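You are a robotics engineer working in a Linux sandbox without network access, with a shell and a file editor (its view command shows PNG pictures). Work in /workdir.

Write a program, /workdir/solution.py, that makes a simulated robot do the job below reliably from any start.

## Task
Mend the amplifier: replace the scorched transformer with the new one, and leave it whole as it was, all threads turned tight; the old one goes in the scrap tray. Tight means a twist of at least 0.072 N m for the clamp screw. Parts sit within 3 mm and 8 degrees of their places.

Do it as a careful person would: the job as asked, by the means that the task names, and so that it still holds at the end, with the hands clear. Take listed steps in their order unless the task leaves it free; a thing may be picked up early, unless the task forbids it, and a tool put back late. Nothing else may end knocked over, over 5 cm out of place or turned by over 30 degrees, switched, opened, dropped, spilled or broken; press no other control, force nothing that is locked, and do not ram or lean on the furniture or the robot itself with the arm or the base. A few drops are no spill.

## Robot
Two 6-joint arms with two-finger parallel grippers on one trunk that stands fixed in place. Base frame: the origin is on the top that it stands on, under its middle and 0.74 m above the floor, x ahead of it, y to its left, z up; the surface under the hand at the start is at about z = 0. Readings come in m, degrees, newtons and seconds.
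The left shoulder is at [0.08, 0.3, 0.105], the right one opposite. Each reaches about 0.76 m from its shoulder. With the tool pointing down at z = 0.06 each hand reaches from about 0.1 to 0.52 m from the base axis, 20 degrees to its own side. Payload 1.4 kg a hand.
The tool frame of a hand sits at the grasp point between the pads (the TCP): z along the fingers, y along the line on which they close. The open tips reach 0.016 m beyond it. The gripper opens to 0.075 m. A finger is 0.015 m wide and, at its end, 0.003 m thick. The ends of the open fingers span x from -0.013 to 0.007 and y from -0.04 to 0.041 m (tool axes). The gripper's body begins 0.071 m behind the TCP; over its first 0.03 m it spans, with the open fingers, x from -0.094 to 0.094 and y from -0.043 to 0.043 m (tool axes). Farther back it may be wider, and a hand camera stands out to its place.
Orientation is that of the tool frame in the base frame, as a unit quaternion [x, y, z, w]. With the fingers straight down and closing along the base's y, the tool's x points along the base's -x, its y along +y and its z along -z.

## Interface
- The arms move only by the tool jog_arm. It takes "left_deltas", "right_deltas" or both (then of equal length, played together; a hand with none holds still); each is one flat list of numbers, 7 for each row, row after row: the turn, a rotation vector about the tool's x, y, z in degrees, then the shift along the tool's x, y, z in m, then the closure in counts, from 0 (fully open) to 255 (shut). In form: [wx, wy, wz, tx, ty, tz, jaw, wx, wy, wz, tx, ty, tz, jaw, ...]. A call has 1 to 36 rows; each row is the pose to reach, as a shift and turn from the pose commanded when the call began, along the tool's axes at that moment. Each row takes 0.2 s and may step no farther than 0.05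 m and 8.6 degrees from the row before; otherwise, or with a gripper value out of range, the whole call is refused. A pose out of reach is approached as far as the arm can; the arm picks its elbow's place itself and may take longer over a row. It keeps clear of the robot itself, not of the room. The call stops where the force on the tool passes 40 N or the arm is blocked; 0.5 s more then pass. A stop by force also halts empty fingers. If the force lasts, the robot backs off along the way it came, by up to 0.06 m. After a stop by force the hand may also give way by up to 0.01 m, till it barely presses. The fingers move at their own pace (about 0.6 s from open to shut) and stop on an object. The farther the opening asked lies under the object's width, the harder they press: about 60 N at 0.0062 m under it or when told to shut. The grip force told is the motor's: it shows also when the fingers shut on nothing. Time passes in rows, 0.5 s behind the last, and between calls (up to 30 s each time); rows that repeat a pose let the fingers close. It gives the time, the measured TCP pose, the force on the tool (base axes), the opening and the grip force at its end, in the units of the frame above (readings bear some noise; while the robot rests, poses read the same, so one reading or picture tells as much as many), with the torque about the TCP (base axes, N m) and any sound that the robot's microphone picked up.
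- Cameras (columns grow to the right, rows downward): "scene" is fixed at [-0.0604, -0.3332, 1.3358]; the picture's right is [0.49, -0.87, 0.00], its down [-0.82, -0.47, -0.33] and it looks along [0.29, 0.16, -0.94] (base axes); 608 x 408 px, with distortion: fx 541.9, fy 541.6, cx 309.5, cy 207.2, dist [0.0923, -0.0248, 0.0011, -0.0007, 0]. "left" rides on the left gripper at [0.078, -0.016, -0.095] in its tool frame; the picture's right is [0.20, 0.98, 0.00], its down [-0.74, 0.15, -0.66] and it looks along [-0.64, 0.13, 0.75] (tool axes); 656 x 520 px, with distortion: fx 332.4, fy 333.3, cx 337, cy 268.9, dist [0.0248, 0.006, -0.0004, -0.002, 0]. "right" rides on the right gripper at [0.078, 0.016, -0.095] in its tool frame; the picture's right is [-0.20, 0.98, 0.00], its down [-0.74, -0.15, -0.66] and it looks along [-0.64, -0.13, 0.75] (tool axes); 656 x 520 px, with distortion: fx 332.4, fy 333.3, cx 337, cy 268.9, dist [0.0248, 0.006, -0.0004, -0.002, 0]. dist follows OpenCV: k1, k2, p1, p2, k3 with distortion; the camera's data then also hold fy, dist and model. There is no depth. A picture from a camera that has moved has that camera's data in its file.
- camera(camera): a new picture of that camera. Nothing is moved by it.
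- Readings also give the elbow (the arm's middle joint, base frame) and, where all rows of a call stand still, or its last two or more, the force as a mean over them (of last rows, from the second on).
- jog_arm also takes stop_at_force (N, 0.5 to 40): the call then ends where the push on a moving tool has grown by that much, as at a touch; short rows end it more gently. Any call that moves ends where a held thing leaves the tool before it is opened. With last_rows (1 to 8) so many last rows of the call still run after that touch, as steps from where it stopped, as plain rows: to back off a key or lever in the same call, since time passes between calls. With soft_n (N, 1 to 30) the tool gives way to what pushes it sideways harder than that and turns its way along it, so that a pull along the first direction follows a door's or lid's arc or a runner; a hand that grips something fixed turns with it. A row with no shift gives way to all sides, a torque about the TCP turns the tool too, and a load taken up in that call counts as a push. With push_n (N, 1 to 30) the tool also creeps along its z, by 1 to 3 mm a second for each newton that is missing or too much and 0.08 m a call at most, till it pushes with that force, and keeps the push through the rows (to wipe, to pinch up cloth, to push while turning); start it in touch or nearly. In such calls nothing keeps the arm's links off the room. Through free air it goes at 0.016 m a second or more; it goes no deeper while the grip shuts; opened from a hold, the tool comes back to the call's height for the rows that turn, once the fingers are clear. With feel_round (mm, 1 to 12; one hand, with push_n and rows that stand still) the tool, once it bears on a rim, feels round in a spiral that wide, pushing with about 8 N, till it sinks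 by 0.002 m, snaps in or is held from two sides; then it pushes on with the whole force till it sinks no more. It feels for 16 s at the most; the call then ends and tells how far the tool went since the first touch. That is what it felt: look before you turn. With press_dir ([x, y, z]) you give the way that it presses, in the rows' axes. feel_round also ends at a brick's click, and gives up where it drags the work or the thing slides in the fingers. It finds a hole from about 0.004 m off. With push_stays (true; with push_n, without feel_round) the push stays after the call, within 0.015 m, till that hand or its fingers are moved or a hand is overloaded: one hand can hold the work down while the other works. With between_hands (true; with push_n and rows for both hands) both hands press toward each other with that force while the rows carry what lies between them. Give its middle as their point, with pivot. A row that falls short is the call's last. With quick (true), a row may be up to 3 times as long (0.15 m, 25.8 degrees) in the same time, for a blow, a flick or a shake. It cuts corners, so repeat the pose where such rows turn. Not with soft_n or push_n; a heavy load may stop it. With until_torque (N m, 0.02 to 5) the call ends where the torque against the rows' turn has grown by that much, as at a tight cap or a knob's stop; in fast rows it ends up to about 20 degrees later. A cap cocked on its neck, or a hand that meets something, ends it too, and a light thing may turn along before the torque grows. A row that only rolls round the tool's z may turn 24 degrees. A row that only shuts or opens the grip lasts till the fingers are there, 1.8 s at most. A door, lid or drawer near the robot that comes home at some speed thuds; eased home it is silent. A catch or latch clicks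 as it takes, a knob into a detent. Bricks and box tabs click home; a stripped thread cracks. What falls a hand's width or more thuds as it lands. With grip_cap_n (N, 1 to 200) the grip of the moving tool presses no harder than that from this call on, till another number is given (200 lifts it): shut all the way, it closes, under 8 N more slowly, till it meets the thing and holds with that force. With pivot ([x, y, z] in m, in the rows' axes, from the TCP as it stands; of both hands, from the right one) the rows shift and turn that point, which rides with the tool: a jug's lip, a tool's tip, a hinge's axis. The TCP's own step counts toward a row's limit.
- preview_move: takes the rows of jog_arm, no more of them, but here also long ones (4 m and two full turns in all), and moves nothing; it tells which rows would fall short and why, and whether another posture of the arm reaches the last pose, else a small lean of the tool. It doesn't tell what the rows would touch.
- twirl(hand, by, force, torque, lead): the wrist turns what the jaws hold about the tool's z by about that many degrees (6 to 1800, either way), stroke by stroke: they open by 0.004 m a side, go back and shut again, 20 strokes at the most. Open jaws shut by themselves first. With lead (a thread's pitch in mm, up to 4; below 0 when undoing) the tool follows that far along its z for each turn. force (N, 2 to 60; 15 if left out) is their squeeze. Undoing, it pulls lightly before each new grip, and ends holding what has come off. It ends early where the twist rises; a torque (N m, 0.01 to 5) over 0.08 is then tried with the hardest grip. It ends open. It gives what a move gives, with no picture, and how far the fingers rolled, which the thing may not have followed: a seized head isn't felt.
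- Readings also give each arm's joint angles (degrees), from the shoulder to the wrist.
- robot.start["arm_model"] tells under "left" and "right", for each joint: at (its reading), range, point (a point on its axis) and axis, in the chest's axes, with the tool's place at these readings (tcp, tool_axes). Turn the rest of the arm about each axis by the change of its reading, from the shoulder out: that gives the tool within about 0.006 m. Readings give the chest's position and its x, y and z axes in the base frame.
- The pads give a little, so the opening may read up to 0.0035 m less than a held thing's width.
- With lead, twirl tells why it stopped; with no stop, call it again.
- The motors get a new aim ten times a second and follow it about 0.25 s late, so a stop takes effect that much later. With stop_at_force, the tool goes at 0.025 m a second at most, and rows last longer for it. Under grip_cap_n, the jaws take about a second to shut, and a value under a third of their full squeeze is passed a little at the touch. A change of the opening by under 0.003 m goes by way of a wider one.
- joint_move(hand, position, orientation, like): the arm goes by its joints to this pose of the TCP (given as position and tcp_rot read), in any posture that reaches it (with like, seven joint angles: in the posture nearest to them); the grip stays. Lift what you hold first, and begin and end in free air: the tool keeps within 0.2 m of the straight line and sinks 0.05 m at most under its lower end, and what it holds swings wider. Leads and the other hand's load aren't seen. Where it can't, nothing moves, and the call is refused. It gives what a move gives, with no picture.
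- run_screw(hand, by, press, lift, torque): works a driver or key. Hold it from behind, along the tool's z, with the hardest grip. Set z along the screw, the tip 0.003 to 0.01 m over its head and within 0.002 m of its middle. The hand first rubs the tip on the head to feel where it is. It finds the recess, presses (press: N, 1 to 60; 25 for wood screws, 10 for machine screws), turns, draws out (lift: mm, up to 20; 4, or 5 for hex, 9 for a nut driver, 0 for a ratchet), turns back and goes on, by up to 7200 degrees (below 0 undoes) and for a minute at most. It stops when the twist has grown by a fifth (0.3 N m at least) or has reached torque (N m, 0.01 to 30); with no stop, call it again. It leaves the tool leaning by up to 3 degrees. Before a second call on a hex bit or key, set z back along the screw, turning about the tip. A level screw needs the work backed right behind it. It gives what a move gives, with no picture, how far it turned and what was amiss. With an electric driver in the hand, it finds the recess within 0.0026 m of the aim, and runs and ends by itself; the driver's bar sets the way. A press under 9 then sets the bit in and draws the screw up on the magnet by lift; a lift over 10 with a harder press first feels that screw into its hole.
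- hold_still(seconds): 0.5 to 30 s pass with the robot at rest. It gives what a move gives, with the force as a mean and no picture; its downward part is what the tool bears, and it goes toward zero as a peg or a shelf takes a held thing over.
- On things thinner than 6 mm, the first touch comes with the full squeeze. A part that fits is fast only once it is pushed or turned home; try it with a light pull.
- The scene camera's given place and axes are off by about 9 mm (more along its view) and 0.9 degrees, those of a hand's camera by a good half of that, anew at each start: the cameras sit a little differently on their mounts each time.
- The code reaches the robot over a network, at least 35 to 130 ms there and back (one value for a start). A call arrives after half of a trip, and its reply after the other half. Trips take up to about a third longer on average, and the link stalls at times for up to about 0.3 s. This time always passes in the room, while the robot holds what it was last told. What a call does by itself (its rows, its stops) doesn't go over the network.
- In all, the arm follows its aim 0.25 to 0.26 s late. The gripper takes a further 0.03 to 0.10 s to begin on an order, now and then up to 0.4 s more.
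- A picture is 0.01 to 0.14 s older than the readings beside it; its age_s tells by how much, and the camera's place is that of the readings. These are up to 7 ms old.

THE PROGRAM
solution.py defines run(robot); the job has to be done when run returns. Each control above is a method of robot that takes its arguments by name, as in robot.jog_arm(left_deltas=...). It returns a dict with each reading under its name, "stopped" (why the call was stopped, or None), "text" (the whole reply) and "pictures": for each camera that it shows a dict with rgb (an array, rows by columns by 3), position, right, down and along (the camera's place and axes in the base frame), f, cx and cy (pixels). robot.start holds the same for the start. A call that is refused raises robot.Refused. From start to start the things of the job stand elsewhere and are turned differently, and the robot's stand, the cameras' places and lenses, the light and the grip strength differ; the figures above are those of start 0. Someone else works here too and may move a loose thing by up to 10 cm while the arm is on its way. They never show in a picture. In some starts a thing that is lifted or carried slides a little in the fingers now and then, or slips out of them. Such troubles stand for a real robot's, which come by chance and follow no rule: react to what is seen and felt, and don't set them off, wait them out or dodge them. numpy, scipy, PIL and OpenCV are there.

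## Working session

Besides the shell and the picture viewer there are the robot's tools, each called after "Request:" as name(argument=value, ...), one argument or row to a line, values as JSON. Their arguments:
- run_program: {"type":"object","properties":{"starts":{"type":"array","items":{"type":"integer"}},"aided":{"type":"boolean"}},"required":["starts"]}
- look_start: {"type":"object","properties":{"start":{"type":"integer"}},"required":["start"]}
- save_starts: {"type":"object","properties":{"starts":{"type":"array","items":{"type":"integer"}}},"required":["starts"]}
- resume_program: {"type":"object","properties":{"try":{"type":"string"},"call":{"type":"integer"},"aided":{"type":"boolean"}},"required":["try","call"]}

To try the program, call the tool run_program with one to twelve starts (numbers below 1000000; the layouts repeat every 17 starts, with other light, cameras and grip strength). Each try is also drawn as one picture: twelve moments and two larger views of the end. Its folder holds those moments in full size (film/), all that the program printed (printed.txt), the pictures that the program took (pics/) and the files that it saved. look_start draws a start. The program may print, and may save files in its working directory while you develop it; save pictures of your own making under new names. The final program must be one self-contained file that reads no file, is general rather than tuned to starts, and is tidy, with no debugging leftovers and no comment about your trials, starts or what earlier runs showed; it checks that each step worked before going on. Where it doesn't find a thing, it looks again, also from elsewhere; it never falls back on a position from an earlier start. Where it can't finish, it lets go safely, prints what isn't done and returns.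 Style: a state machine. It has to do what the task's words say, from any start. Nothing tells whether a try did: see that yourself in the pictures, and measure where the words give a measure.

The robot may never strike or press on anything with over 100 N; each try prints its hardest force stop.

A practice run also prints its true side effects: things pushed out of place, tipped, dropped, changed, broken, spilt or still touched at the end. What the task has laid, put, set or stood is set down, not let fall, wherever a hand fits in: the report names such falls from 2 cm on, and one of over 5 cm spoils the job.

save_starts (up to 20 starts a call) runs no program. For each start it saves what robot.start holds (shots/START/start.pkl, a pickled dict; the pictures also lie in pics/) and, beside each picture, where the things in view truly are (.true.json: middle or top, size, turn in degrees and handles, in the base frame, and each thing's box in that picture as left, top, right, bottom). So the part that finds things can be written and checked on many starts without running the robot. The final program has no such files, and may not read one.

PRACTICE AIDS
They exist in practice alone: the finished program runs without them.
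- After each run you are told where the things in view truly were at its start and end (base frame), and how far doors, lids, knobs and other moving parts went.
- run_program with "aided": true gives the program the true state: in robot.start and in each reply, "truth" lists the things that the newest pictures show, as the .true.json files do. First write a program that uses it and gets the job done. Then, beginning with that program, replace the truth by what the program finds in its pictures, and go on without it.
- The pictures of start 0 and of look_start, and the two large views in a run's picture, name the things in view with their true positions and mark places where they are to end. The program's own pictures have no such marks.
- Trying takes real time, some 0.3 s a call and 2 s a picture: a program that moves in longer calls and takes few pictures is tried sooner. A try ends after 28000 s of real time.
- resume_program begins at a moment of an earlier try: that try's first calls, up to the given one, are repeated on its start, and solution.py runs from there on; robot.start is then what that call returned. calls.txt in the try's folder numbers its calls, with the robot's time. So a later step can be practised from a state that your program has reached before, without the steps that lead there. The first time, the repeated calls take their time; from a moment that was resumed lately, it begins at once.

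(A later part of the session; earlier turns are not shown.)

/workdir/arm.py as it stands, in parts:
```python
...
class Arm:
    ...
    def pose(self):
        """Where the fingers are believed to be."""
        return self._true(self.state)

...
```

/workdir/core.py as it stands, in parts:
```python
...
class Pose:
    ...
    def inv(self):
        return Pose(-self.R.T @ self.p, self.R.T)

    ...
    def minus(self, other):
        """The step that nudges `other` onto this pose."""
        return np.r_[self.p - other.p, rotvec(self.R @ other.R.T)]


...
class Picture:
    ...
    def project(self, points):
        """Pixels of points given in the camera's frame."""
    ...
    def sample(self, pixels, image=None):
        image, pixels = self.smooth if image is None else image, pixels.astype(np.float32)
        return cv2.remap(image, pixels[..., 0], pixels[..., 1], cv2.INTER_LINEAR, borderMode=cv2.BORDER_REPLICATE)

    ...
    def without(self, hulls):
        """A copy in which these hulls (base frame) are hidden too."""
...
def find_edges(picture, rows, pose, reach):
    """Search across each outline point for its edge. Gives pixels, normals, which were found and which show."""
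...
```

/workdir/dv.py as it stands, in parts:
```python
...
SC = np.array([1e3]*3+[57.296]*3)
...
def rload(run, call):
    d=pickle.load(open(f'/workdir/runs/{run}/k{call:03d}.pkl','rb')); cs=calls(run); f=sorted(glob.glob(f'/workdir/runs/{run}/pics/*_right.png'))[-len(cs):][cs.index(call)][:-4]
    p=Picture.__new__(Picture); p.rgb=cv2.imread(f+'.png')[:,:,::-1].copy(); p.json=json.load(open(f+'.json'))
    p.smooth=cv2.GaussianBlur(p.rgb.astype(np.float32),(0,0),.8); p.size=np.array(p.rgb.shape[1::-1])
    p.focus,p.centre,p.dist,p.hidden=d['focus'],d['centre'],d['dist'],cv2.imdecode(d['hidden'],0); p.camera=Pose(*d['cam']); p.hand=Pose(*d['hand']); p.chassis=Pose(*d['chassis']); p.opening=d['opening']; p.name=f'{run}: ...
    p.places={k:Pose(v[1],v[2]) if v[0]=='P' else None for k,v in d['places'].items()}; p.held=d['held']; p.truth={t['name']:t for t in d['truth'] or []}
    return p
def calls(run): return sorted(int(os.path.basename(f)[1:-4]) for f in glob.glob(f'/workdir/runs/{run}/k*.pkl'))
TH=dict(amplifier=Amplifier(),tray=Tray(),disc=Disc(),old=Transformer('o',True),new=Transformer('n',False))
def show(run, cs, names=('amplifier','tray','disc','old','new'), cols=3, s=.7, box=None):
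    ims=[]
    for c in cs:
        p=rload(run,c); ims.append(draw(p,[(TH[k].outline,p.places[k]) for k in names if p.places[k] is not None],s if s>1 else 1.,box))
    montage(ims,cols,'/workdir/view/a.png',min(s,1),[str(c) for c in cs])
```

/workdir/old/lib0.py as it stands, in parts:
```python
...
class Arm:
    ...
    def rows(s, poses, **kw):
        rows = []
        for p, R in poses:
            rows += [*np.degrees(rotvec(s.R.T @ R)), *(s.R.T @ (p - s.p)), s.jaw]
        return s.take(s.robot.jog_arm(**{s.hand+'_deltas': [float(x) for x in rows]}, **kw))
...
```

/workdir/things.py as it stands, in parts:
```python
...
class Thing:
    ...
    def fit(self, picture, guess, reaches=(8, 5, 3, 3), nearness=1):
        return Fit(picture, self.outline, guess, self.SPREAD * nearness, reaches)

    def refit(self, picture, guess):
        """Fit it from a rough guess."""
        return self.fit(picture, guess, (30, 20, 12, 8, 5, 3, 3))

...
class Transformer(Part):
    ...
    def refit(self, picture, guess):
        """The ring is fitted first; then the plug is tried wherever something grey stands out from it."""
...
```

```bash
cd /workdir && ./sec 031_start25 TIGHTEN DONE 200 | grep -v "^ L" | cut -c1-170; grep "STROKE 180" runs/031_start25/log.txt; grep "STROKE" runs/031_start42/log.txt
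```

```text
== TIGHTEN call 200 19:50:13
 201 t294 rows 1 F [0.6 0.1 -0.2] Tz -0.01 w 20.3 0.1 
 202 t296 rows 5 s15 F [2.5 2.5 1.9] Tz 0.03 w 18.3 0.1 
 204 t298 rows 10 {'quick': True} F [-1.6 -1.6 -1.5] Tz -0.04 w 18.3 0.1 
 206 t300 rows 3 s15 F [0.3 0.2 0.6] Tz -0.01 w 18.3 0.0 
 208 t301 rows 1 {'grip_cap_n': 52} F [1.1 1.2 2.] Tz -0.02 w 7.8 57.3 
 209 t310 rows 24 {'until_torque': 0.10799999999999998} F [3.8 4.7 -0.2] Tz 0.02 w 7.8 57.1 
 210 t311 rows 1 F [0.2 0.3 -0.6] Tz -0.03 w 17.7 0.0 
STROKE -180 False [('disc', 0.053, -75.0), ('screw', 0.056, -71.0)]
 211 t314 rows 10 {'quick': True} F [1.5 1.4 0.1] Tz -0.02 w 17.7 0.0 
 213 t315 rows 2 s15 F [1.9 1.4 0.] Tz -0.02 w 17.7 0.1 
 215 t316 rows 1 {'grip_cap_n': 52} F [-0.6 -1.9 -0.] Tz 0.01 w 7.8 57.2 
 216 t322 rows 24 {'until_torque': 0.10799999999999998} F [1.7 2.4 -0.3] Tz 0.01 w 7.8 57.2 
 217 t323 rows 1 F [1.6 1.3 0.2] Tz 0.01 w 17.7 0.1 
STROKE -180 False [('disc', 0.053, -75.0), ('screw', 0.055, 110.0)]
 218 t325 rows 10 {'quick': True} F [1. 0.3 -0.4] Tz -0.08 w 17.7 0.0 
 220 t326 rows 2 s15 F [-1.4 -1.2 3.3] Tz 0.0 w 17.7 0.1 
 222 t328 rows 2 s15 F [-0.4 2. 7.3] Tz -0.03 w 17.7 0.0 
 224 t329 rows 2 s15 F [-3.1 3.4 10.3] Tz -0.07 w 17.7 0.3 
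 226 t330 rows 1 {'grip_cap_n': 52} F [-0.9 1.5 10.1] Tz 0.0 w 7.8 56.7 
 227 t341 rows 24 {'until_torque': 0.10799999999999998} F [1.9 -1.2 10.2] Tz 0.06 w 7.8 57.1 
 228 t342 rows 1 F [0.7 -0.1 9.4] Tz 0.08 w 17.7 0.0 
STROKE -180 False [('disc', 0.053, -76.0), ('screw', 0.055, -70.0)]
 229 t345 rows 10 {'quick': True} F [2.1 3.2 5.1] Tz -0.08 w 17.7 0.0 
 231 t346 rows 2 s15 F [0.6 1.6 3.6] Tz -0.01 w 17.7 0.0 
 233 t347 rows 1 {'grip_cap_n': 52} F [-0.8 1. 1.6] Tz -0.04 w 7.8 57.2 
 234 t356 rows 24 {'until_torque': 0.10799999999999998} F [2.1 1.8 -0.2] Tz 0.03 w 7.8 57.1 
 235 t357 rows 1 F [-0.2 0.9 -1.1] Tz -0.01 w 17.7 0.1 
STROKE -180 False [('disc', 0.053, -65.0), ('screw', 0.054, 111.0)]
 236 t360 rows 10 {'quick': True} F [0.1 -0.3 -1.5] Tz -0.03 w 17.7 0.0 
 238 t361 rows 2 s15 F [1.8 2. 1.] Tz 0.01 w 17.7 0.0 
 240 t362 rows 1 {'grip_cap_n': 52} F [0.4 0 0.2] Tz -0.03 w 7.8 57.4 
 241 t368 rows 24 {'until_torque': 0.10799999999999998} F [1.9 2. 1.3] Tz 0.01 w 7.8 57.0 
 242 t369 rows 1 F [-0.9 0.1 -0.] Tz 0.02 w 17.7 0.1 
STROKE -180 False [('disc', 0.053, -65.0), ('screw', 0.054, -70.0)]
 243 t372 rows 10 {'quick': True} F [1.8 1.6 0.2] Tz -0.06 w 17.7 0.0 
 245 t373 rows 2 s15 F [0.2 2.2 3.8] Tz 0.0 w 17.7 0.1 
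 247 t374 rows 2 s15 F [-2.5 0.6 5.7] Tz -0.01 w 17.7 0.0 
 249 t375 rows 2 s15 F [-0.7 1.5 7.5] Tz -0.06 w 17.7 0.0 
 251 t377 rows 1 {'grip_cap_n': 52} F [-1. 0.3 6.1] Tz -0.04 w 7.8 57.3 
 252 t385 rows 24 {'until_torque': 0.10799999999999998} F [-1.8 -0.9 6.7] Tz 0.09 w 7.8 57.1 
 253 t386 rows 1 F [1.2 -0.5 6.5] Tz 0.05 w 17.7 0.1 
STROKE -180 False [('disc', 0.053, -67.0), ('screw', 0.054, 111.0)]
 254 t389 rows 10 {'quick': True} F [1.3 2.9 4.3] Tz -0.06 w 17.7 0.2 
 256 t390 rows 2 s15 F [0.6 2. 8.] Tz -0.07 w 17.7 0.1 
 258 t391 rows 1 {'grip_cap_n': 52} F [-0.2 1.8 7.] Tz 0.0 w 7.8 56.9 
 259 t400 rows 24 {'until_torque': 0.10799999999999998} F [2.8 0.4 2.3] Tz 0.08 w 7.8 56.5 
 260 t402 rows 1 F [1.8 0.9 1.7] Tz 0.01 w 17.7 0.0 
STROKE -180 False [('disc', 0.053, -57.0), ('screw', 0.053, -69.0)]
 261 t404 rows 10 {'quick': True} F [1.4 2.5 -0.6] Tz -0.06 w 17.7 0.0 
 263 t406 rows 2 s15 F [2.8 1.4 3.6] Tz 0.02 w 17.7 0.1 
 265 t407 rows 2 s15 F [-1.7 -1.6 4.1] Tz 0.02 w 17.7 0.1 
 267 t408 rows 2 s15 F [-0.3 -0.5 10.4] Tz -0.02 w 17.4 0.1 
 269 t409 rows 2 s15 F [-2.5 -1.3 12.5] Tz 0.02 w 17.4 0.1 
 271 t410 rows 2 s15 F [-4.6 -2.1 14.9] Tz 0.0 w 17.4 0.1 
 273 t412 rows 2 s15 F [-3.2 -2.6 18.1] Tz 0.0 w 17.4 0.0 
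 275 t413 rows 1 {'grip_cap_n': 52} F [-2. -1. 19.8] Tz 0.0 w 7.8 57.3 
 276 t416 rows 24 {'until_torque': 0.10799999999999998} F [1.6 2.7 6.1] Tz -0.04 w 7.8 56.7 stopped in row 7 (right hand): the torque grew by the amount asked; th
 277 t417 rows 1 F [-0.1 0.4 4.1] Tz -0.04 w 17.7 0.1 
STROKE -180 True [('disc', 0.053, -59.0), ('screw', 0.053, -111.0)]
 278 t420 rows 10 {'quick': True} F [-2.6 -2.5 -0.6] Tz -0.07 w 17.7 0.1 
 280 t421 rows 2 s15 F [1.2 0.2 6.6] Tz 0.01 w 17.7 0.0 
 282 t422 rows 2 s15 F [0.6 1.9 6.9] Tz 0.02 w 17.7 0.1 
 284 t423 rows 2 s15 F [2.2 0.2 7.5] Tz 0.0 w 17.7 0.0 
 286 t424 rows 2 s15 F [-0.9 2.4 11.1] Tz -0.02 w 17.7 0.0 
 288 t426 rows 1 {'grip_cap_n': 52} F [0.3 1.7 11.8] Tz -0.05 w 7.8 57.3 
 289 t432 rows 24 {'until_torque': 0.10799999999999998} F [-2. -0.6 1.8] Tz -0.07 w 7.8 56.3 stopped in row 16 (right hand): the torque grew by the amount asked; t
 290 t434 rows 1 F [-0.1 0.6 3.3] Tz -0.04 w 17.7 0.0 
STROKE -180 True [('disc', 0.053, -59.0), ('screw', 0.053, 142.0)]
 291 t436 rows 10 {'quick': True} F [2.2 1. 0.2] Tz 0.01 w 17.7 0.0 
 293 t437 rows 2 s15 F [2.1 1. 0.4] Tz 0.0 w 17.7 0.0 
 295 t438 rows 1 {'grip_cap_n': 52} F [0.6 -0.8 -0.2] Tz 0.02 w 7.5 57.1 
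 296 t440 rows 7 F [2.1 0.7 1.9] Tz 0.03 w 7.5 56.9 
 297 t442 rows 1 F [-0.1 0.3 -0.4] Tz 0.0 w 17.7 0.0 
STROKE -50 False [('disc', 0.053, -59.0), ('screw', 0.053, 91.0)]
 298 t442 rows 2 F [-2.4 -1.4 -1.4] Tz 0.0 w 17.7 0.1 
 300 t444 rows 1 F [-0.9 -0.8 -1.4] Tz 0.02 w 27.5 0.0 
 301 t444 rows 1 F [-0.5 -2.2 -2.] Tz 0.05 w 27.5 0.0 
 302 t447 rows 10 F [-2.3 -0.2 -1.2] Tz 0.0 w 27.5 0.1 
STROKE 180 False [('disc', 0.053, -74.0), ('screw', 0.052, 104.0)]
STROKE 180 False [('disc', 0.053, -74.0), ('screw', 0.053, -77.0)]
STROKE 180 False [('disc', 0.053, -74.0), ('screw', 0.053, 104.0)]
STROKE 180 False [('disc', 0.053, -74.0), ('screw', 0.054, -76.0)]
STROKE 180 False [('disc', 0.053, -74.0), ('screw', 0.054, 105.0)]
STROKE 180 False [('disc', 0.053, -74.0), ('screw', 0.054, -75.0)]
STROKE 180 False [('disc', 0.053, -74.0), ('screw', 0.055, 105.0)]
STROKE 180 False [('disc', 0.053, -74.0), ('screw', 0.055, -75.0)]
STROKE 180 False [('disc', 0.053, -74.0), ('screw', 0.056, 105.0)]
STROKE 180 False [('disc', 0.053, -74.0), ('screw', 0.056, -74.0)]
STROKE 180 False [('disc', 0.053, -74.0), ('screw', 0.056, 105.0)]
STROKE 180 False [('disc', 0.053, -74.0), ('screw', 0.052, 103.0)]
STROKE 180 False [('disc', 0.053, -74.0), ('screw', 0.053, -79.0)]
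STROKE 180 False [('disc', 0.053, -74.0), ('screw', 0.053, 102.0)]
STROKE 180 False [('disc', 0.053, -74.0), ('screw', 0.054, -78.0)]
STROKE 180 False [('disc', 0.053, -74.0), ('screw', 0.054, 102.0)]
STROKE 180 False [('disc', 0.053, -74.0), ('screw', 0.054, -78.0)]
STROKE 180 False [('disc', 0.053, -74.0), ('screw', 0.055, 103.0)]
STROKE 180 False [('disc', 0.053, -74.0), ('screw', 0.055, -76.0)]
STROKE 180 False [('disc', 0.053, -74.0), ('screw', 0.056, 106.0)]
STROKE 180 False [('disc', 0.053, -74.0), ('screw', 0.056, -74.0)]
STROKE 180 False [('disc', 0.053, -74.0), ('screw', 0.056, 106.0)]
STROKE -180 False [('disc', 0.053, -74.0), ('screw', 0.056, -70.0)]
STROKE -180 False [('disc', 0.053, -74.0), ('screw', 0.055, 111.0)]
STROKE -180 False [('disc', 0.053, -74.0), ('screw', 0.055, -70.0)]
STROKE -180 False [('disc', 0.053, -74.0), ('screw', 0.054, 110.0)]
STROKE -180 False [('disc', 0.053, -74.0), ('screw', 0.054, -69.0)]
STROKE -180 False [('disc', 0.053, -74.0), ('screw', 0.054, 111.0)]
STROKE -180 False [('disc', 0.053, -74.0), ('screw', 0.053, -69.0)]
STROKE -180 False [('disc', 0.053, -74.0), ('screw', 0.053, 111.0)]
STROKE -180 False [('disc', 0.053, -74.0), ('screw', 0.052, -69.0)]
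STROKE -180 False [('disc', 0.053, -74.0), ('screw', 0.052, 111.0)]
STROKE -180 True [('disc', 0.053, -74.0), ('screw', 0.052, 76.0)]
STROKE -180 True [('disc', 0.053, -74.0), ('screw', 0.052, 71.0)]
STROKE -50 False [('disc', 0.053, -74.0), ('screw', 0.052, 40.0)]
```

```bash
cd /workdir && ./sec 031_start38 LIFT_OLD SCRAP_OLD 230; python - <<'E'
from dv import *
cs=[c for c in calls('031_start38') if 135<c<156]; print(cs)
show('031_start38',cs[-6:],('old',),3,.8)
E
```

```text
== LIFT_OLD call 129 19:46:07
 130 t177 rows 3 F [0.5 -0.7 -0.9] Tz 0.0 w 58.9 0.1 
 131 t181 rows 17 F [-2.8 -3.8 -1.9] Tz 0.0 w 58.9 0.0 
 L132 tip [-46.3 92. 136.2] amp 117/118 [0.6 0.5 -0.2 -0.2 -0.1 -0.] | scr 113/113 [1.2 -1.4 0.8 0.1 -0.2 -0.3]
grasp (165, 21)
 133 t186 rows 20 F [1. 2. 1.1] Tz -0.02 w 58.9 0.0 
 134 t187 rows 1 F [1.9 2. 0.7] Tz 0.03 w 73.7 0.1 
 L135 tip [-8.8 1.1 85.6] amp 109/120 [0.8 -1.3 0.2 -0.3 -0.1 -0.1] | sco 99/107 [0.1 0.2 0.3 0.4 -0.1 0.5] TRUE [244. -61. 37.] 0 -43.0
 136 t189 rows 4 s15 F [1.4 1.3 0.6] Tz 0.01 w 73.7 0.1 
 L137 tip [-5.7 0.9 64.] amp 105/116 [-0.6 -0.6 0.1 -0.1 -0.1 0.] | sco 95/106 [0. -0.2 0.2 -0.2 -0.2 0.] TRUE [244. -61. 37.] 0 -43.0
 138 t191 rows 6 s15 F [-0.5 -0.3 1.] Tz -0.01 w 73.7 0.2 
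 L139 tip [-5.1 1.8 30.8] amp 87/93 [-0.5 -0.2 -0.2 0 -0.1 0.1] | sco 81/93 [0. -0.2 0.1 -0.2 -0.1 0.3] TRUE [244. -61. 37.] 0 -43.0
 140 t193 rows 1 {'grip_cap_n': 40} F [0.4 0.1 0.8] Tz 0.03 w 57.3 39.0 
 L141 tip [-5.1 1. 30.] sco 79/104 [1.7 0.2 1.4 -0.2 -0.5 -0.5] | amp 77/83 [0.3 0.2 -0.1 0 -0.2 -0.] HELD in [8.5 -0.4 21.3] at [1.2 -0.2 23.2 0.8 -0.] TRUE [245. -61. 37.] 0 -43.0
 142 t196 rows 8 F [-2.3 -1.7 -5.8] Tz 0.0 w 57.3 39.1 
[137, 139, 141, 145, 148, 150, 152, 155]
```

```bash
cd /workdir && grep TIP runs/031_*/log.txt | cut -c1-120; ./sec 031_start25 TIGHTEN DONE 200 | cut -c1-130 | sed -n '16,36p;62,100p'; echo; for d in runs/031_* runs/024_*; do echo $d $(awk '/== TIGHTEN/{p=1} p' $d/log.txt | grep -v "^ L" | grep -o "row [0-9]* (right hand): the torque" | awk '{printf $2" "}') "|" $(grep -B3 "STROKE -50" $d/log.txt | grep -o "Tz [-0-9.]* w [0-9.]* [0-9.]*" | tr '\n' ' ') "|" $(grep "STROKE -" $d/log.txt | tail -4 | grep -o "screw.*" | tr -d "')]" | tr '\n' ' ' | sed 's/screw, //g'); done
```

```text
runs/031_start25/log.txt:TIP 16.68 offsets [ 0.1  0.1  0.9  1.9  0.5 -2.4]
runs/031_start30/log.txt:TIP 16.74 offsets [-0.  -0.1  0.3 -0.5 -0.5  1.2]
runs/031_start32/log.txt:TIP 17.11 offsets [-0.1 -0.2  0.1 -2.4  1.2 -1.7]
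runs/031_start34/log.txt:TIP 17.24 offsets [ 0.   0.   0.2  0.1 -0.  -3.9]
runs/031_start36/log.txt:TIP 17.45 offsets [ 0.  -0.1  0.6  0.3 -0.5  0.1]
runs/031_start37/log.txt:TIP 17.11 offsets [-0.1 -0.2  0.1 -1.8  1.  -1.1]
runs/031_start38/log.txt:TIP 17.19 offsets [ 0.  -0.1  0.3  0.3  2.7  0.7]
runs/031_start39/log.txt:TIP 16.88 offsets [-0.  -0.1  0.7  0.  -1.9  2.2]
runs/031_start40/log.txt:TIP 16.94 offsets [ 0.   0.1  0.7  1.3  2.  -4.3]
runs/031_start41/log.txt:TIP 16.79 offsets [-0.1  0.3 -0.2 -2.7 -1.9 -0.1]
runs/031_start42/log.txt:TIP 17.23 offsets [ 0.1  0.3  0.7  2.4  0.7 -1.8]
runs/031_start43/log.txt:TIP 16.86 offsets [ 0.   0.2  0.1  0.  -1.7  0.9]
 L214 tip [0.3 -1. 60.8] amp 105/109 [0.1 0 0.3 0.1 0 -0.]
 215 t316 rows 1 {'grip_cap_n': 52} F [-0.6 -1.9 -0.] Tz 0.01 w 7.8 57.2 
 216 t322 rows 24 {'until_torque': 0.10799999999999998} F [1.7 2.4 -0.3] Tz 0.01 w 7.8 57.2 
 217 t323 rows 1 F [1.6 1.3 0.2] Tz 0.01 w 17.7 0.1 
STROKE -180 False [('disc', 0.053, -75.0), ('screw', 0.055, 110.0)]
 218 t325 rows 10 {'quick': True} F [1. 0.3 -0.4] Tz -0.08 w 17.7 0.0 
 L219 tip [0.4 0.3 64.5] amp 79/108 [-0.3 1. -1.1 0.3 0.5 -0.1]
 220 t326 rows 2 s15 F [-1.4 -1.2 3.3] Tz 0.0 w 17.7 0.1 
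 L221 tip [-0.1 -0.1 61.8] amp 79/111 [0 0.5 0 0.9 -0.1 -0.3]
 222 t328 rows 2 s15 F [-0.4 2. 7.3] Tz -0.03 w 17.7 0.0 
 L223 tip [-0.1 -0.1 61.8] amp 79/111 [-0.2 -0.3 0 0.5 -0.1 -0.2]
 224 t329 rows 2 s15 F [-3.1 3.4 10.3] Tz -0.07 w 17.7 0.3 
 L225 tip [-0.1 0.2 61.6] amp 80/111 [-0.1 0.1 -0.3 0.4 0 -0.3]
 226 t330 rows 1 {'grip_cap_n': 52} F [-0.9 1.5 10.1] Tz 0.0 w 7.8 56.7 
 227 t341 rows 24 {'until_torque': 0.10799999999999998} F [1.9 -1.2 10.2] Tz 0.06 w 7.8 57.1 
 228 t342 rows 1 F [0.7 -0.1 9.4] Tz 0.08 w 17.7 0.0 
STROKE -180 False [('disc', 0.053, -76.0), ('screw', 0.055, -70.0)]
 229 t345 rows 10 {'quick': True} F [2.1 3.2 5.1] Tz -0.08 w 17.7 0.0 
 L230 tip [-3.1 2.1 60.5] amp 103/108 [0. -0.9 0.5 0.2 0.1 -0.3]
 231 t346 rows 2 s15 F [0.6 1.6 3.6] Tz -0.01 w 17.7 0.0 
 L232 tip [0.2 0.6 60.4] amp 103/107 [-0.2 0.5 0.3 0.1 0.1 0.2]
 L255 tip [-0.9 1.5 61.8] amp 80/108 [0.1 0.3 -0.6 0.9 0.1 -0.6]
 256 t390 rows 2 s15 F [0.6 2. 8.] Tz -0.07 w 17.7 0.1 
 L257 tip [-1. 0.7 60.5] amp 101/108 [0.3 -1.2 1. -0.4 0 -0.]
 258 t391 rows 1 {'grip_cap_n': 52} F [-0.2 1.8 7.] Tz 0.0 w 7.8 56.9 
 259 t400 rows 24 {'until_torque': 0.10799999999999998} F [2.8 0.4 2.3] Tz 0.08 w 7.8 56.5 
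 260 t402 rows 1 F [1.8 0.9 1.7] Tz 0.01 w 17.7 0.0 
STROKE -180 False [('disc', 0.053, -57.0), ('screw', 0.053, -69.0)]
 261 t404 rows 10 {'quick': True} F [1.4 2.5 -0.6] Tz -0.06 w 17.7 0.0 
 L262 tip [2.7 -0.5 63.1] amp 88/117 [-0.1 0.5 -1.2 0.2 0.5 -0.2]
 263 t406 rows 2 s15 F [2.8 1.4 3.6] Tz 0.02 w 17.7 0.1 
 L264 tip [2.4 -0.9 62.3] amp 91/117 [-0.7 1.1 -0.4 -0.1 0.7 0.1]
 265 t407 rows 2 s15 F [-1.7 -1.6 4.1] Tz 0.02 w 17.7 0.1 
 L266 tip [2.5 -0.8 62.3] amp 91/117 [0.1 0.7 -0.6 0.1 0.6 0.1]
 267 t408 rows 2 s15 F [-0.3 -0.5 10.4] Tz -0.02 w 17.4 0.1 
 L268 tip [2.5 -0.8 62.2] amp 93/117 [-0.3 0.3 -0.6 0 0.6 0.1]
 269 t409 rows 2 s15 F [-2.5 -1.3 12.5] Tz 0.02 w 17.4 0.1 
 L270 tip [2.5 -0.9 62.3] amp 93/117 [0. 0.2 -0.3 0 0.6 0.1]
 271 t410 rows 2 s15 F [-4.6 -2.1 14.9] Tz 0.0 w 17.4 0.1 
 L272 tip [2.5 -0.9 62.2] amp 94/117 [0.1 0.3 -0.5 0 0.5 0.1]
 273 t412 rows 2 s15 F [-3.2 -2.6 18.1] Tz 0.0 w 17.4 0.0 
 L274 tip [2.4 -0.9 62.2] amp 94/116 [0.5 0.8 -0.7 0 0.4 0.]
 275 t413 rows 1 {'grip_cap_n': 52} F [-2. -1. 19.8] Tz 0.0 w 7.8 57.3 
 276 t416 rows 24 {'until_torque': 0.10799999999999998} F [1.6 2.7 6.1] Tz -0.04 w 7.8 56.7 stopped in row 7 (right hand): the tor
 277 t417 rows 1 F [-0.1 0.4 4.1] Tz -0.04 w 17.7 0.1 
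STROKE -180 True [('disc', 0.053, -59.0), ('screw', 0.053, -111.0)]
 278 t420 rows 10 {'quick': True} F [-2.6 -2.5 -0.6] Tz -0.07 w 17.7 0.1 
 L279 tip [-0.1 1.6 61.9] amp 78/111 [-0.3 0.6 -0.5 0.9 0 -0.4]
 280 t421 rows 2 s15 F [1.2 0.2 6.6] Tz 0.01 w 17.7 0.0 
 L281 tip [-0.3 1.5 61.6] amp 80/112 [-0.5 0.4 -0.3 0.3 -0.1 -0.1]
 282 t422 rows 2 s15 F [0.6 1.9 6.9] Tz 0.02 w 17.7 0.1 
 L283 tip [-0.2 1.7 61.7] amp 80/110 [-0.3 0.4 -0.4 0.3 0 -0.2]
 284 t423 rows 2 s15 F [2.2 0.2 7.5] Tz 0.0 w 17.7 0.0 
 L285 tip [-0.2 1.7 61.8] amp 79/109 [-0.6 0 -0.1 0.2 0 -0.1]
 286 t424 rows 2 s15 F [-0.9 2.4 11.1] Tz -0.02 w 17.7 0.0 
 L287 tip [-0.3 0.9 60.5] amp 102/109 [0.2 -0.8 1. -0.5 0 0.2]
 288 t426 rows 1 {'grip_cap_n': 52} F [0.3 1.7 11.8] Tz -0.05 w 7.8 57.3 
 289 t432 rows 24 {'until_torque': 0.10799999999999998} F [-2. -0.6 1.8] Tz -0.07 w 7.8 56.3 stopped in row 16 (right hand): the t
 290 t434 rows 1 F [-0.1 0.6 3.3] Tz -0.04 w 17.7 0.0 
STROKE -180 True [('disc', 0.053, -59.0), ('screw', 0.053, 142.0)]

runs/031_start25 7 16 | Tz 0.02 w 7.5 57.1 Tz 0.03 w 7.5 56.9 Tz 0.0 w 17.7 0.0 | 0.053, -69.0 0.053, -111.0 0.053, 142.0 0.053, 91.0
runs/031_start30 7 3 | Tz 0.02 w 7.7 48.0 Tz 0.28 w 7.4 50.1 Tz -0.02 w 18.5 0.0 | 0.052, 97.0 0.052, 54.0 0.052, 42.0 0.052, 26.0
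runs/031_start32 8 3 | Tz 0.01 w 7.3 52.4 Tz 0.26 w 7.3 52.2 Tz 0.05 w 18.2 0.2 | 0.052, 84.0 0.052, 35.0 0.052, 29.0 0.052, -9.0
runs/031_start34 9 3 | Tz -0.03 w 7.4 51.4 Tz 0.18 w 7.4 51.8 Tz 0.06 w 18.3 0.1 | 0.052, 52.0 0.052, -1.0 0.052, -6.0 0.052, -43.0
runs/031_start36 7 3 | Tz 0.02 w 7.4 50.3 Tz 0.1 w 7.2 49.7 Tz 0.05 w 18.4 0.1 | 0.052, 54.0 0.052, 14.0 0.052, 9.0 0.052, -26.0
runs/031_start37 8 3 | Tz 0.02 w 7.2 51.9 Tz 0.19 w 7.2 52.2 Tz 0.03 w 18.2 0.0 | 0.052, 90.0 0.052, 44.0 0.052, 37.0 0.052, -4.0
runs/031_start38 6 3 | Tz 0.04 w 7.8 50.7 Tz 0.13 w 7.8 51.5 Tz 0.06 w 17.9 0.0 | 0.052, 132.0 0.052, 96.0 0.052, 81.0 0.052, 75.0
runs/031_start39 8 3 | Tz 0.06 w 7.3 53.0 Tz 0.2 w 7.3 52.3 Tz 0.07 w 18.5 0.1 | 0.052, 96.0 0.052, 49.0 0.052, 43.0 0.052, 3.0
runs/031_start40 5 3 | Tz 0.04 w 7.7 52.8 Tz 0.21 w 7.7 53.1 Tz 0.03 w 17.8 0.0 | 0.052, 97.0 0.052, 69.0 0.052, 63.0 0.052, 16.0
runs/031_start41 7 2 | Tz 0.0 w 7.3 51.1 Tz 0.18 w 7.6 51.3 Tz 0.06 w 18.5 0.1 | 0.052, 63.0 0.052, 20.0 0.052, 16.0 0.052, -22.0
runs/031_start42 6 3 | Tz 0.03 w 7.3 57.0 Tz 0.23 w 7.4 57.0 Tz 0.0 w 18.4 0.0 | 0.052, 111.0 0.052, 76.0 0.052, 71.0 0.052, 40.0
runs/031_start43 9 2 | Tz 0.01 w 7.3 48.1 Tz 0.13 w 7.6 50.6 Tz -0.03 w 17.6 0.2 | 0.052, 88.0 0.052, 40.0 0.052, 39.0 0.052, 16.0
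runs/024_start22 7 3 | Tz 0.0 w 7.6 53.5 Tz 0.15 w 7.6 52.5 Tz 0.04 w 17.6 0.0 | 0.052, 83.0 0.052, 37.0 0.052, 34.0 0.052, -13.0
runs/024_start23 6 3 | Tz -0.02 w 7.6 53.4 Tz 0.19 w 7.6 52.7 Tz 0.04 w 17.6 0.0 | 0.052, 98.0 0.052, 64.0 0.052, 57.0 0.052, 33.0
runs/024_start24 6 3 | Tz -0.01 w 7.5 50.8 Tz 0.28 w 7.3 50.9 Tz 0.04 w 18.4 0.0 | 0.052, 64.0 0.052, 29.0 0.052, 24.0 0.052, -4.0
runs/024_start25 6 3 | Tz 0.0 w 7.8 56.6 Tz 0.1 w 7.5 56.9 Tz -0.01 w 18.3 0.0 | 0.052, 145.0 0.052, 113.0 0.052, 103.0 0.052, 73.0
runs/024_start27 7 2 | Tz 0.06 w 7.4 50.2 Tz 0.16 w 7.4 51.2 Tz 0.02 w 18.4 0.1 | 0.052, 99.0 0.052, 56.0 0.052, 52.0 0.052, 11.0
runs/024_start28 8 3 | Tz -0.02 w 7.4 53.8 Tz 0.25 w 7.4 53.8 Tz 0.05 w 18.4 0.1 | 0.052, 94.0 0.052, 49.0 0.052, 42.0 0.052, -2.0
runs/024_start29 7 3 | Tz 0.02 w 7.2 55.7 Tz 0.28 w 7.5 55.4 Tz 0.03 w 18.3 0.1 | 0.052, 149.0 0.052, 107.0 0.052, 97.0 0.052, 52.0
runs/024_start30 9 3 | Tz 0.03 w 7.7 48.7 Tz 0.13 w 7.7 48.8 Tz 0.02 w 17.5 0.1 | 0.052, 97.0 0.052, 41.0 0.052, 40.0 0.052, 23.0
runs/024_start32 22 3 | Tz 0.02 w 7.3 51.7 Tz 0.18 w 7.6 52.4 Tz 0.09 w 17.6 0.0 | 0.052, 111.0 0.052, -42.0 0.052, -48.0 0.052, -83.0
runs/024_start33 7 3 | Tz 0.0 w 7.4 53.6 Tz 0.18 w 7.4 54.0 Tz 0.04 w 18.3 0.1 | 0.052, 66.0 0.052, 26.0 0.052, 22.0 0.052, -10.0
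runs/024_start34 9 3 | Tz -0.04 w 7.7 49.4 Tz 0.09 w 7.4 48.2 Tz 0.05 w 18.6 0.1 | 0.052, 101.0 0.052, 40.0 0.052, 27.0 0.052, 15.0
runs/024_start35 9 2 | Tz -0.03 w 7.3 48.6 Tz 0.19 w 7.3 50.9 Tz 0.03 w 18.5 0.0 | 0.052, 97.0 0.052, 40.0 0.052, 40.0 0.052, 12.0
```

View /workdir/view/a.png

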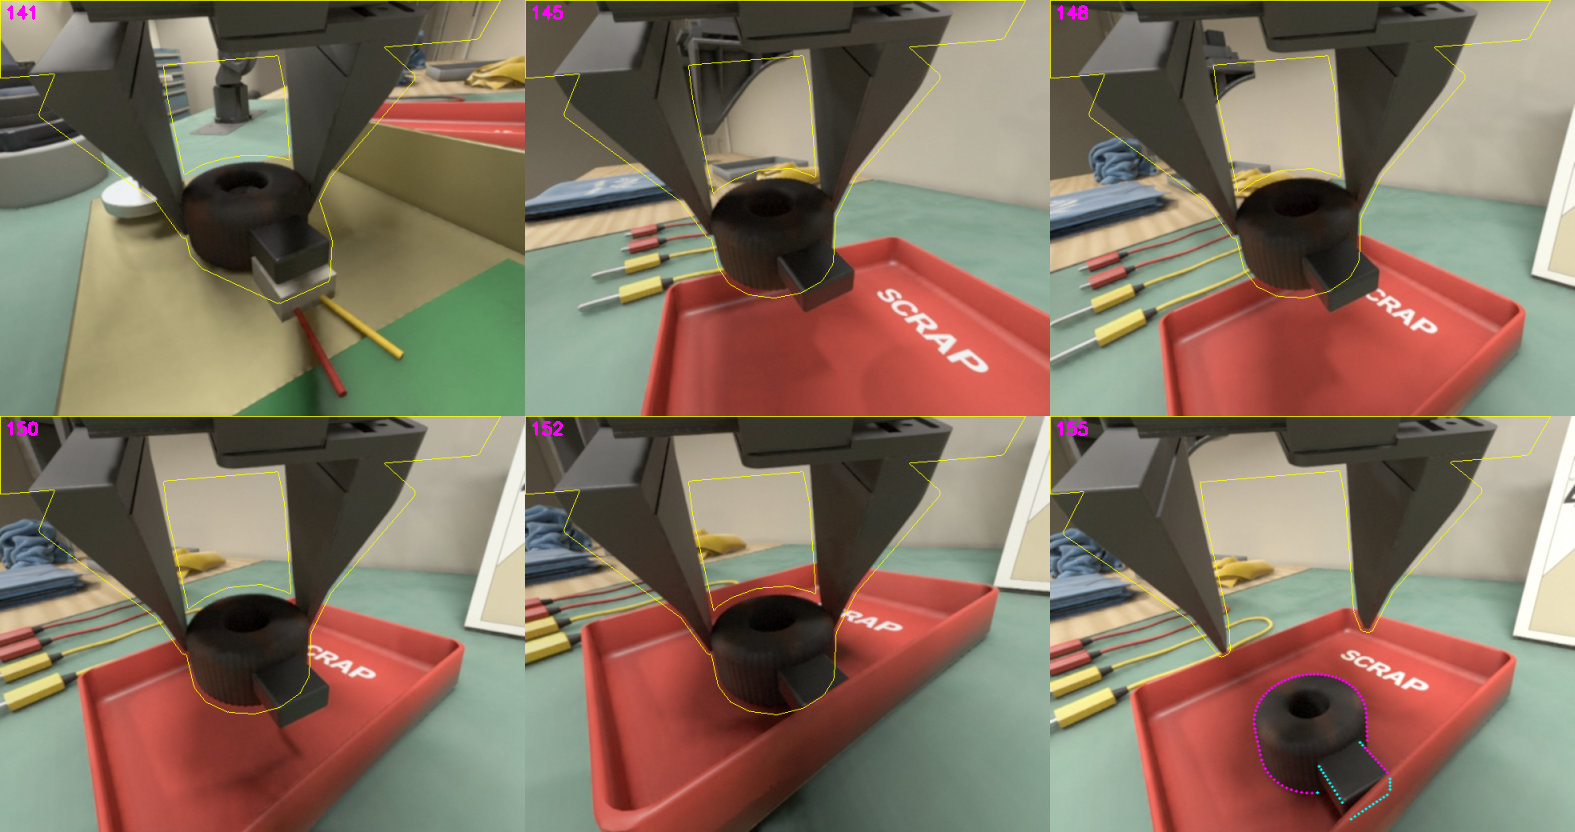

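```bash
cd /workdir && python - <<'E'
from dv import *
show('031_start25',[223,230,268,287],('amplifier',),2,1.2)
A=TH['amplifier']
for c in (219,223,230,268):
    p=rload('031_start25',c); v=p.without([p.places[k](TH[k].hull) for k in ('disc','new')])
    for name,f in (('fit',A.fit(v,p.chassis,nearness=.15)),('refit',A.refit(v,p.chassis))):
        print(c,name,f.hits,f.shown,f.pose.minus(p.chassis)*SC)
E
```

```text
219 fit 83 109 [ 0.09  0.22 -0.1   0.05  0.62  0.  ]
219 refit 81 112 [-0.06  0.69  0.61  1.12 -0.15 -0.41]
223 fit 79 111 [-0.07  0.04  0.05  0.36 -0.1  -0.16]
223 refit 80 111 [-0.1   0.05  0.03  0.42 -0.18 -0.21]
230 fit 102 107 [-0.01  0.02  0.01  0.09  0.05 -0.05]
230 refit 79 107 [-1.08  0.37 -1.41  0.85 -0.02 -0.5 ]
268 fit 93 117 [ 0.03  0.14 -0.15 -0.07  0.54  0.07]
268 refit 80 119 [-0.15  0.62  0.52  1.02 -0.26 -0.36]
```

View /workdir/view/a.png

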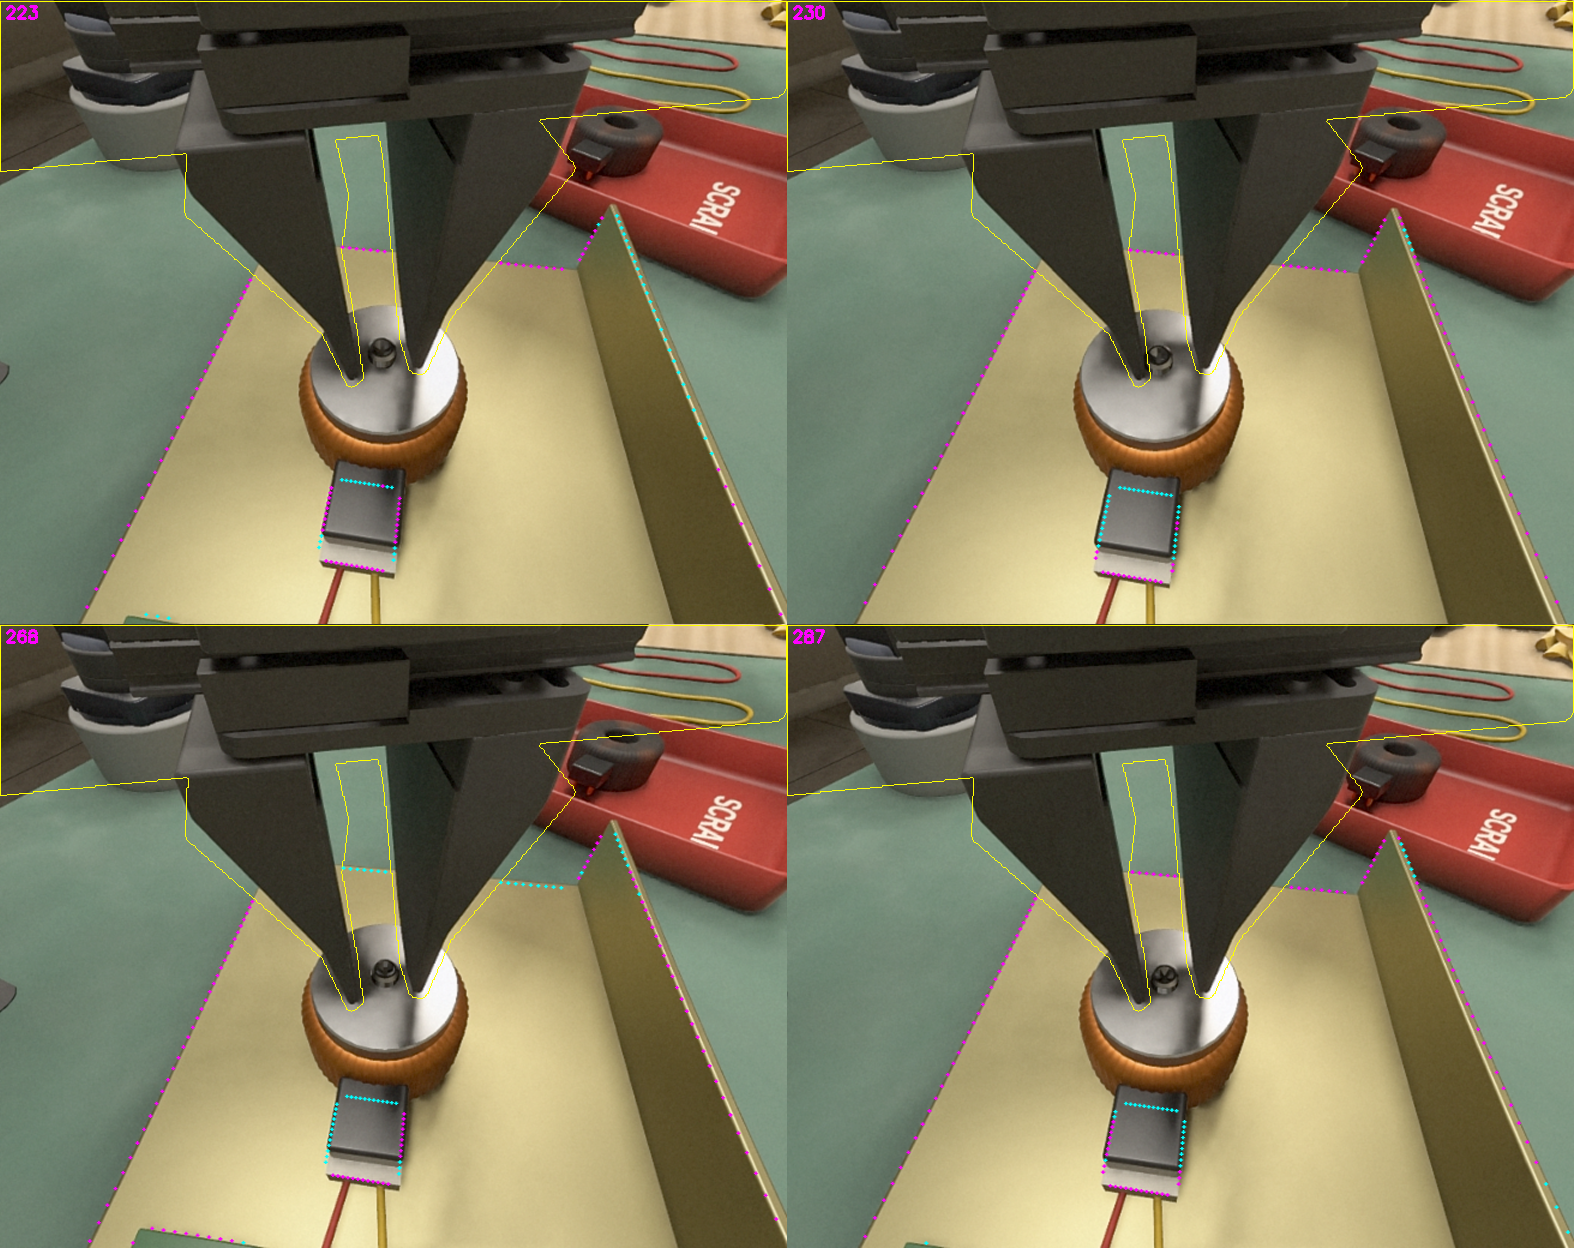

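```bash
cd /workdir && python - <<'E'
from dv import *
A=TH['amplifier']
p=rload('031_start25',230); v=p.without([p.places[k](TH[k].hull) for k in ('disc','new')])
rel=p.camera.inv@p.chassis; rows=A.outline(rel.inv.p).rows
sel=(np.abs(rows[:,2]-.062)<.002)&(rows[:,1]>.085)
for reach in (8,3):
    hit,n,ok,seen=find_edges(v,rows,rel,reach); uv=p.project(rel(rows[:,:3]))
    print(reach,((hit-uv)*n).sum(1)[sel&seen].round(1))
i=np.where(sel&seen)[0]
for j in i[[6,12,20,30]]:
    path=uv[j]+np.arange(-9,7)[:,None]*n[j]; c=p.sample(path[None])[0]
    print('R',c[:,0].round(0)); print('G',c[:,1].round(0)); print('B',c[:,2].round(0)); print('b-g',(c[:,2]-c[:,1]).round(0)); print()
E
```

```text
8 [ 1.   0.9 -7.  -7.  -7.  -7.   0.7  0.8  0.3  0.4  0.2  0.2  0.2 -0.2  0.  -0.1 -0.   0.  -0.1  0.1  0.   0.1  0.   0.1 -0.2 -0.  -0.1 -0.1 -0.3 -0.1 -0.1 -0.5 -0.4]
3 [ 1.   0.9 -4.  -4.  -4.  -2.   0.7  0.8  0.3  0.4  0.2  0.2  0.2 -0.2  0.  -0.1 -0.   0.  -0.1  0.1  0.   0.1  0.   0.1 -0.2 -0.  -0.1 -0.1 -0.3 -0.1 -0.1 -0.5 -0.4]
R [ 76.  77.  78.  86. 110. 143. 152. 135. 122. 105.  77.  56.  48.  45.  42.  41.]
G [ 73.  73.  73.  79. 100. 130. 136. 118. 106.  91.  66.  45.  35.  29.  24.  20.]
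B [37. 36. 36. 40. 57. 83. 88. 72. 66. 58. 41. 28. 24. 21. 16. 13.]
b-g [-36. -36. -37. -40. -44. -47. -48. -46. -41. -33. -25. -17. -11.  -8.  -8.  -8.]

R [ 93.  92.  92. 106. 141. 161. 146. 126. 115. 106.  99.  96.  95.  94.  94.  94.]
G [ 77.  77.  78.  92. 126. 146. 130. 112. 105. 102. 103. 110. 115. 116. 117. 117.]
B [34. 33. 33. 46. 77. 96. 83. 68. 65. 68. 75. 87. 95. 97. 97. 97.]
b-g [-43. -44. -44. -46. -49. -49. -48. -44. -40. -34. -28. -23. -20. -19. -20. -20.]

R [ 73.  80. 104. 152. 188. 166. 137. 129. 121. 110. 106. 107. 107. 105. 103. 102.]
G [ 60.  67.  92. 140. 175. 152. 123. 115. 112. 108. 115. 125. 129. 129. 128. 128.]
B [ 25.  30.  50.  93. 125. 102.  76.  71.  72.  74.  87. 100. 106. 107. 106. 105.]
b-g [-35. -37. -41. -47. -50. -50. -47. -44. -40. -34. -29. -25. -23. -22. -22. -22.]

R [125. 176. 193. 171. 150. 144. 144. 140. 125. 110. 105. 103. 102. 101. 100.  99.]
G [113. 164. 180. 157. 135. 130. 130. 127. 117. 111. 116. 122. 124. 125. 124. 124.]
B [ 71. 116. 129. 106.  85.  80.  81.  81.  76.  76.  87.  98. 102. 103. 103. 102.]
b-g [-42. -48. -51. -52. -51. -50. -49. -46. -41. -35. -29. -24. -22. -22. -22. -21.]
```

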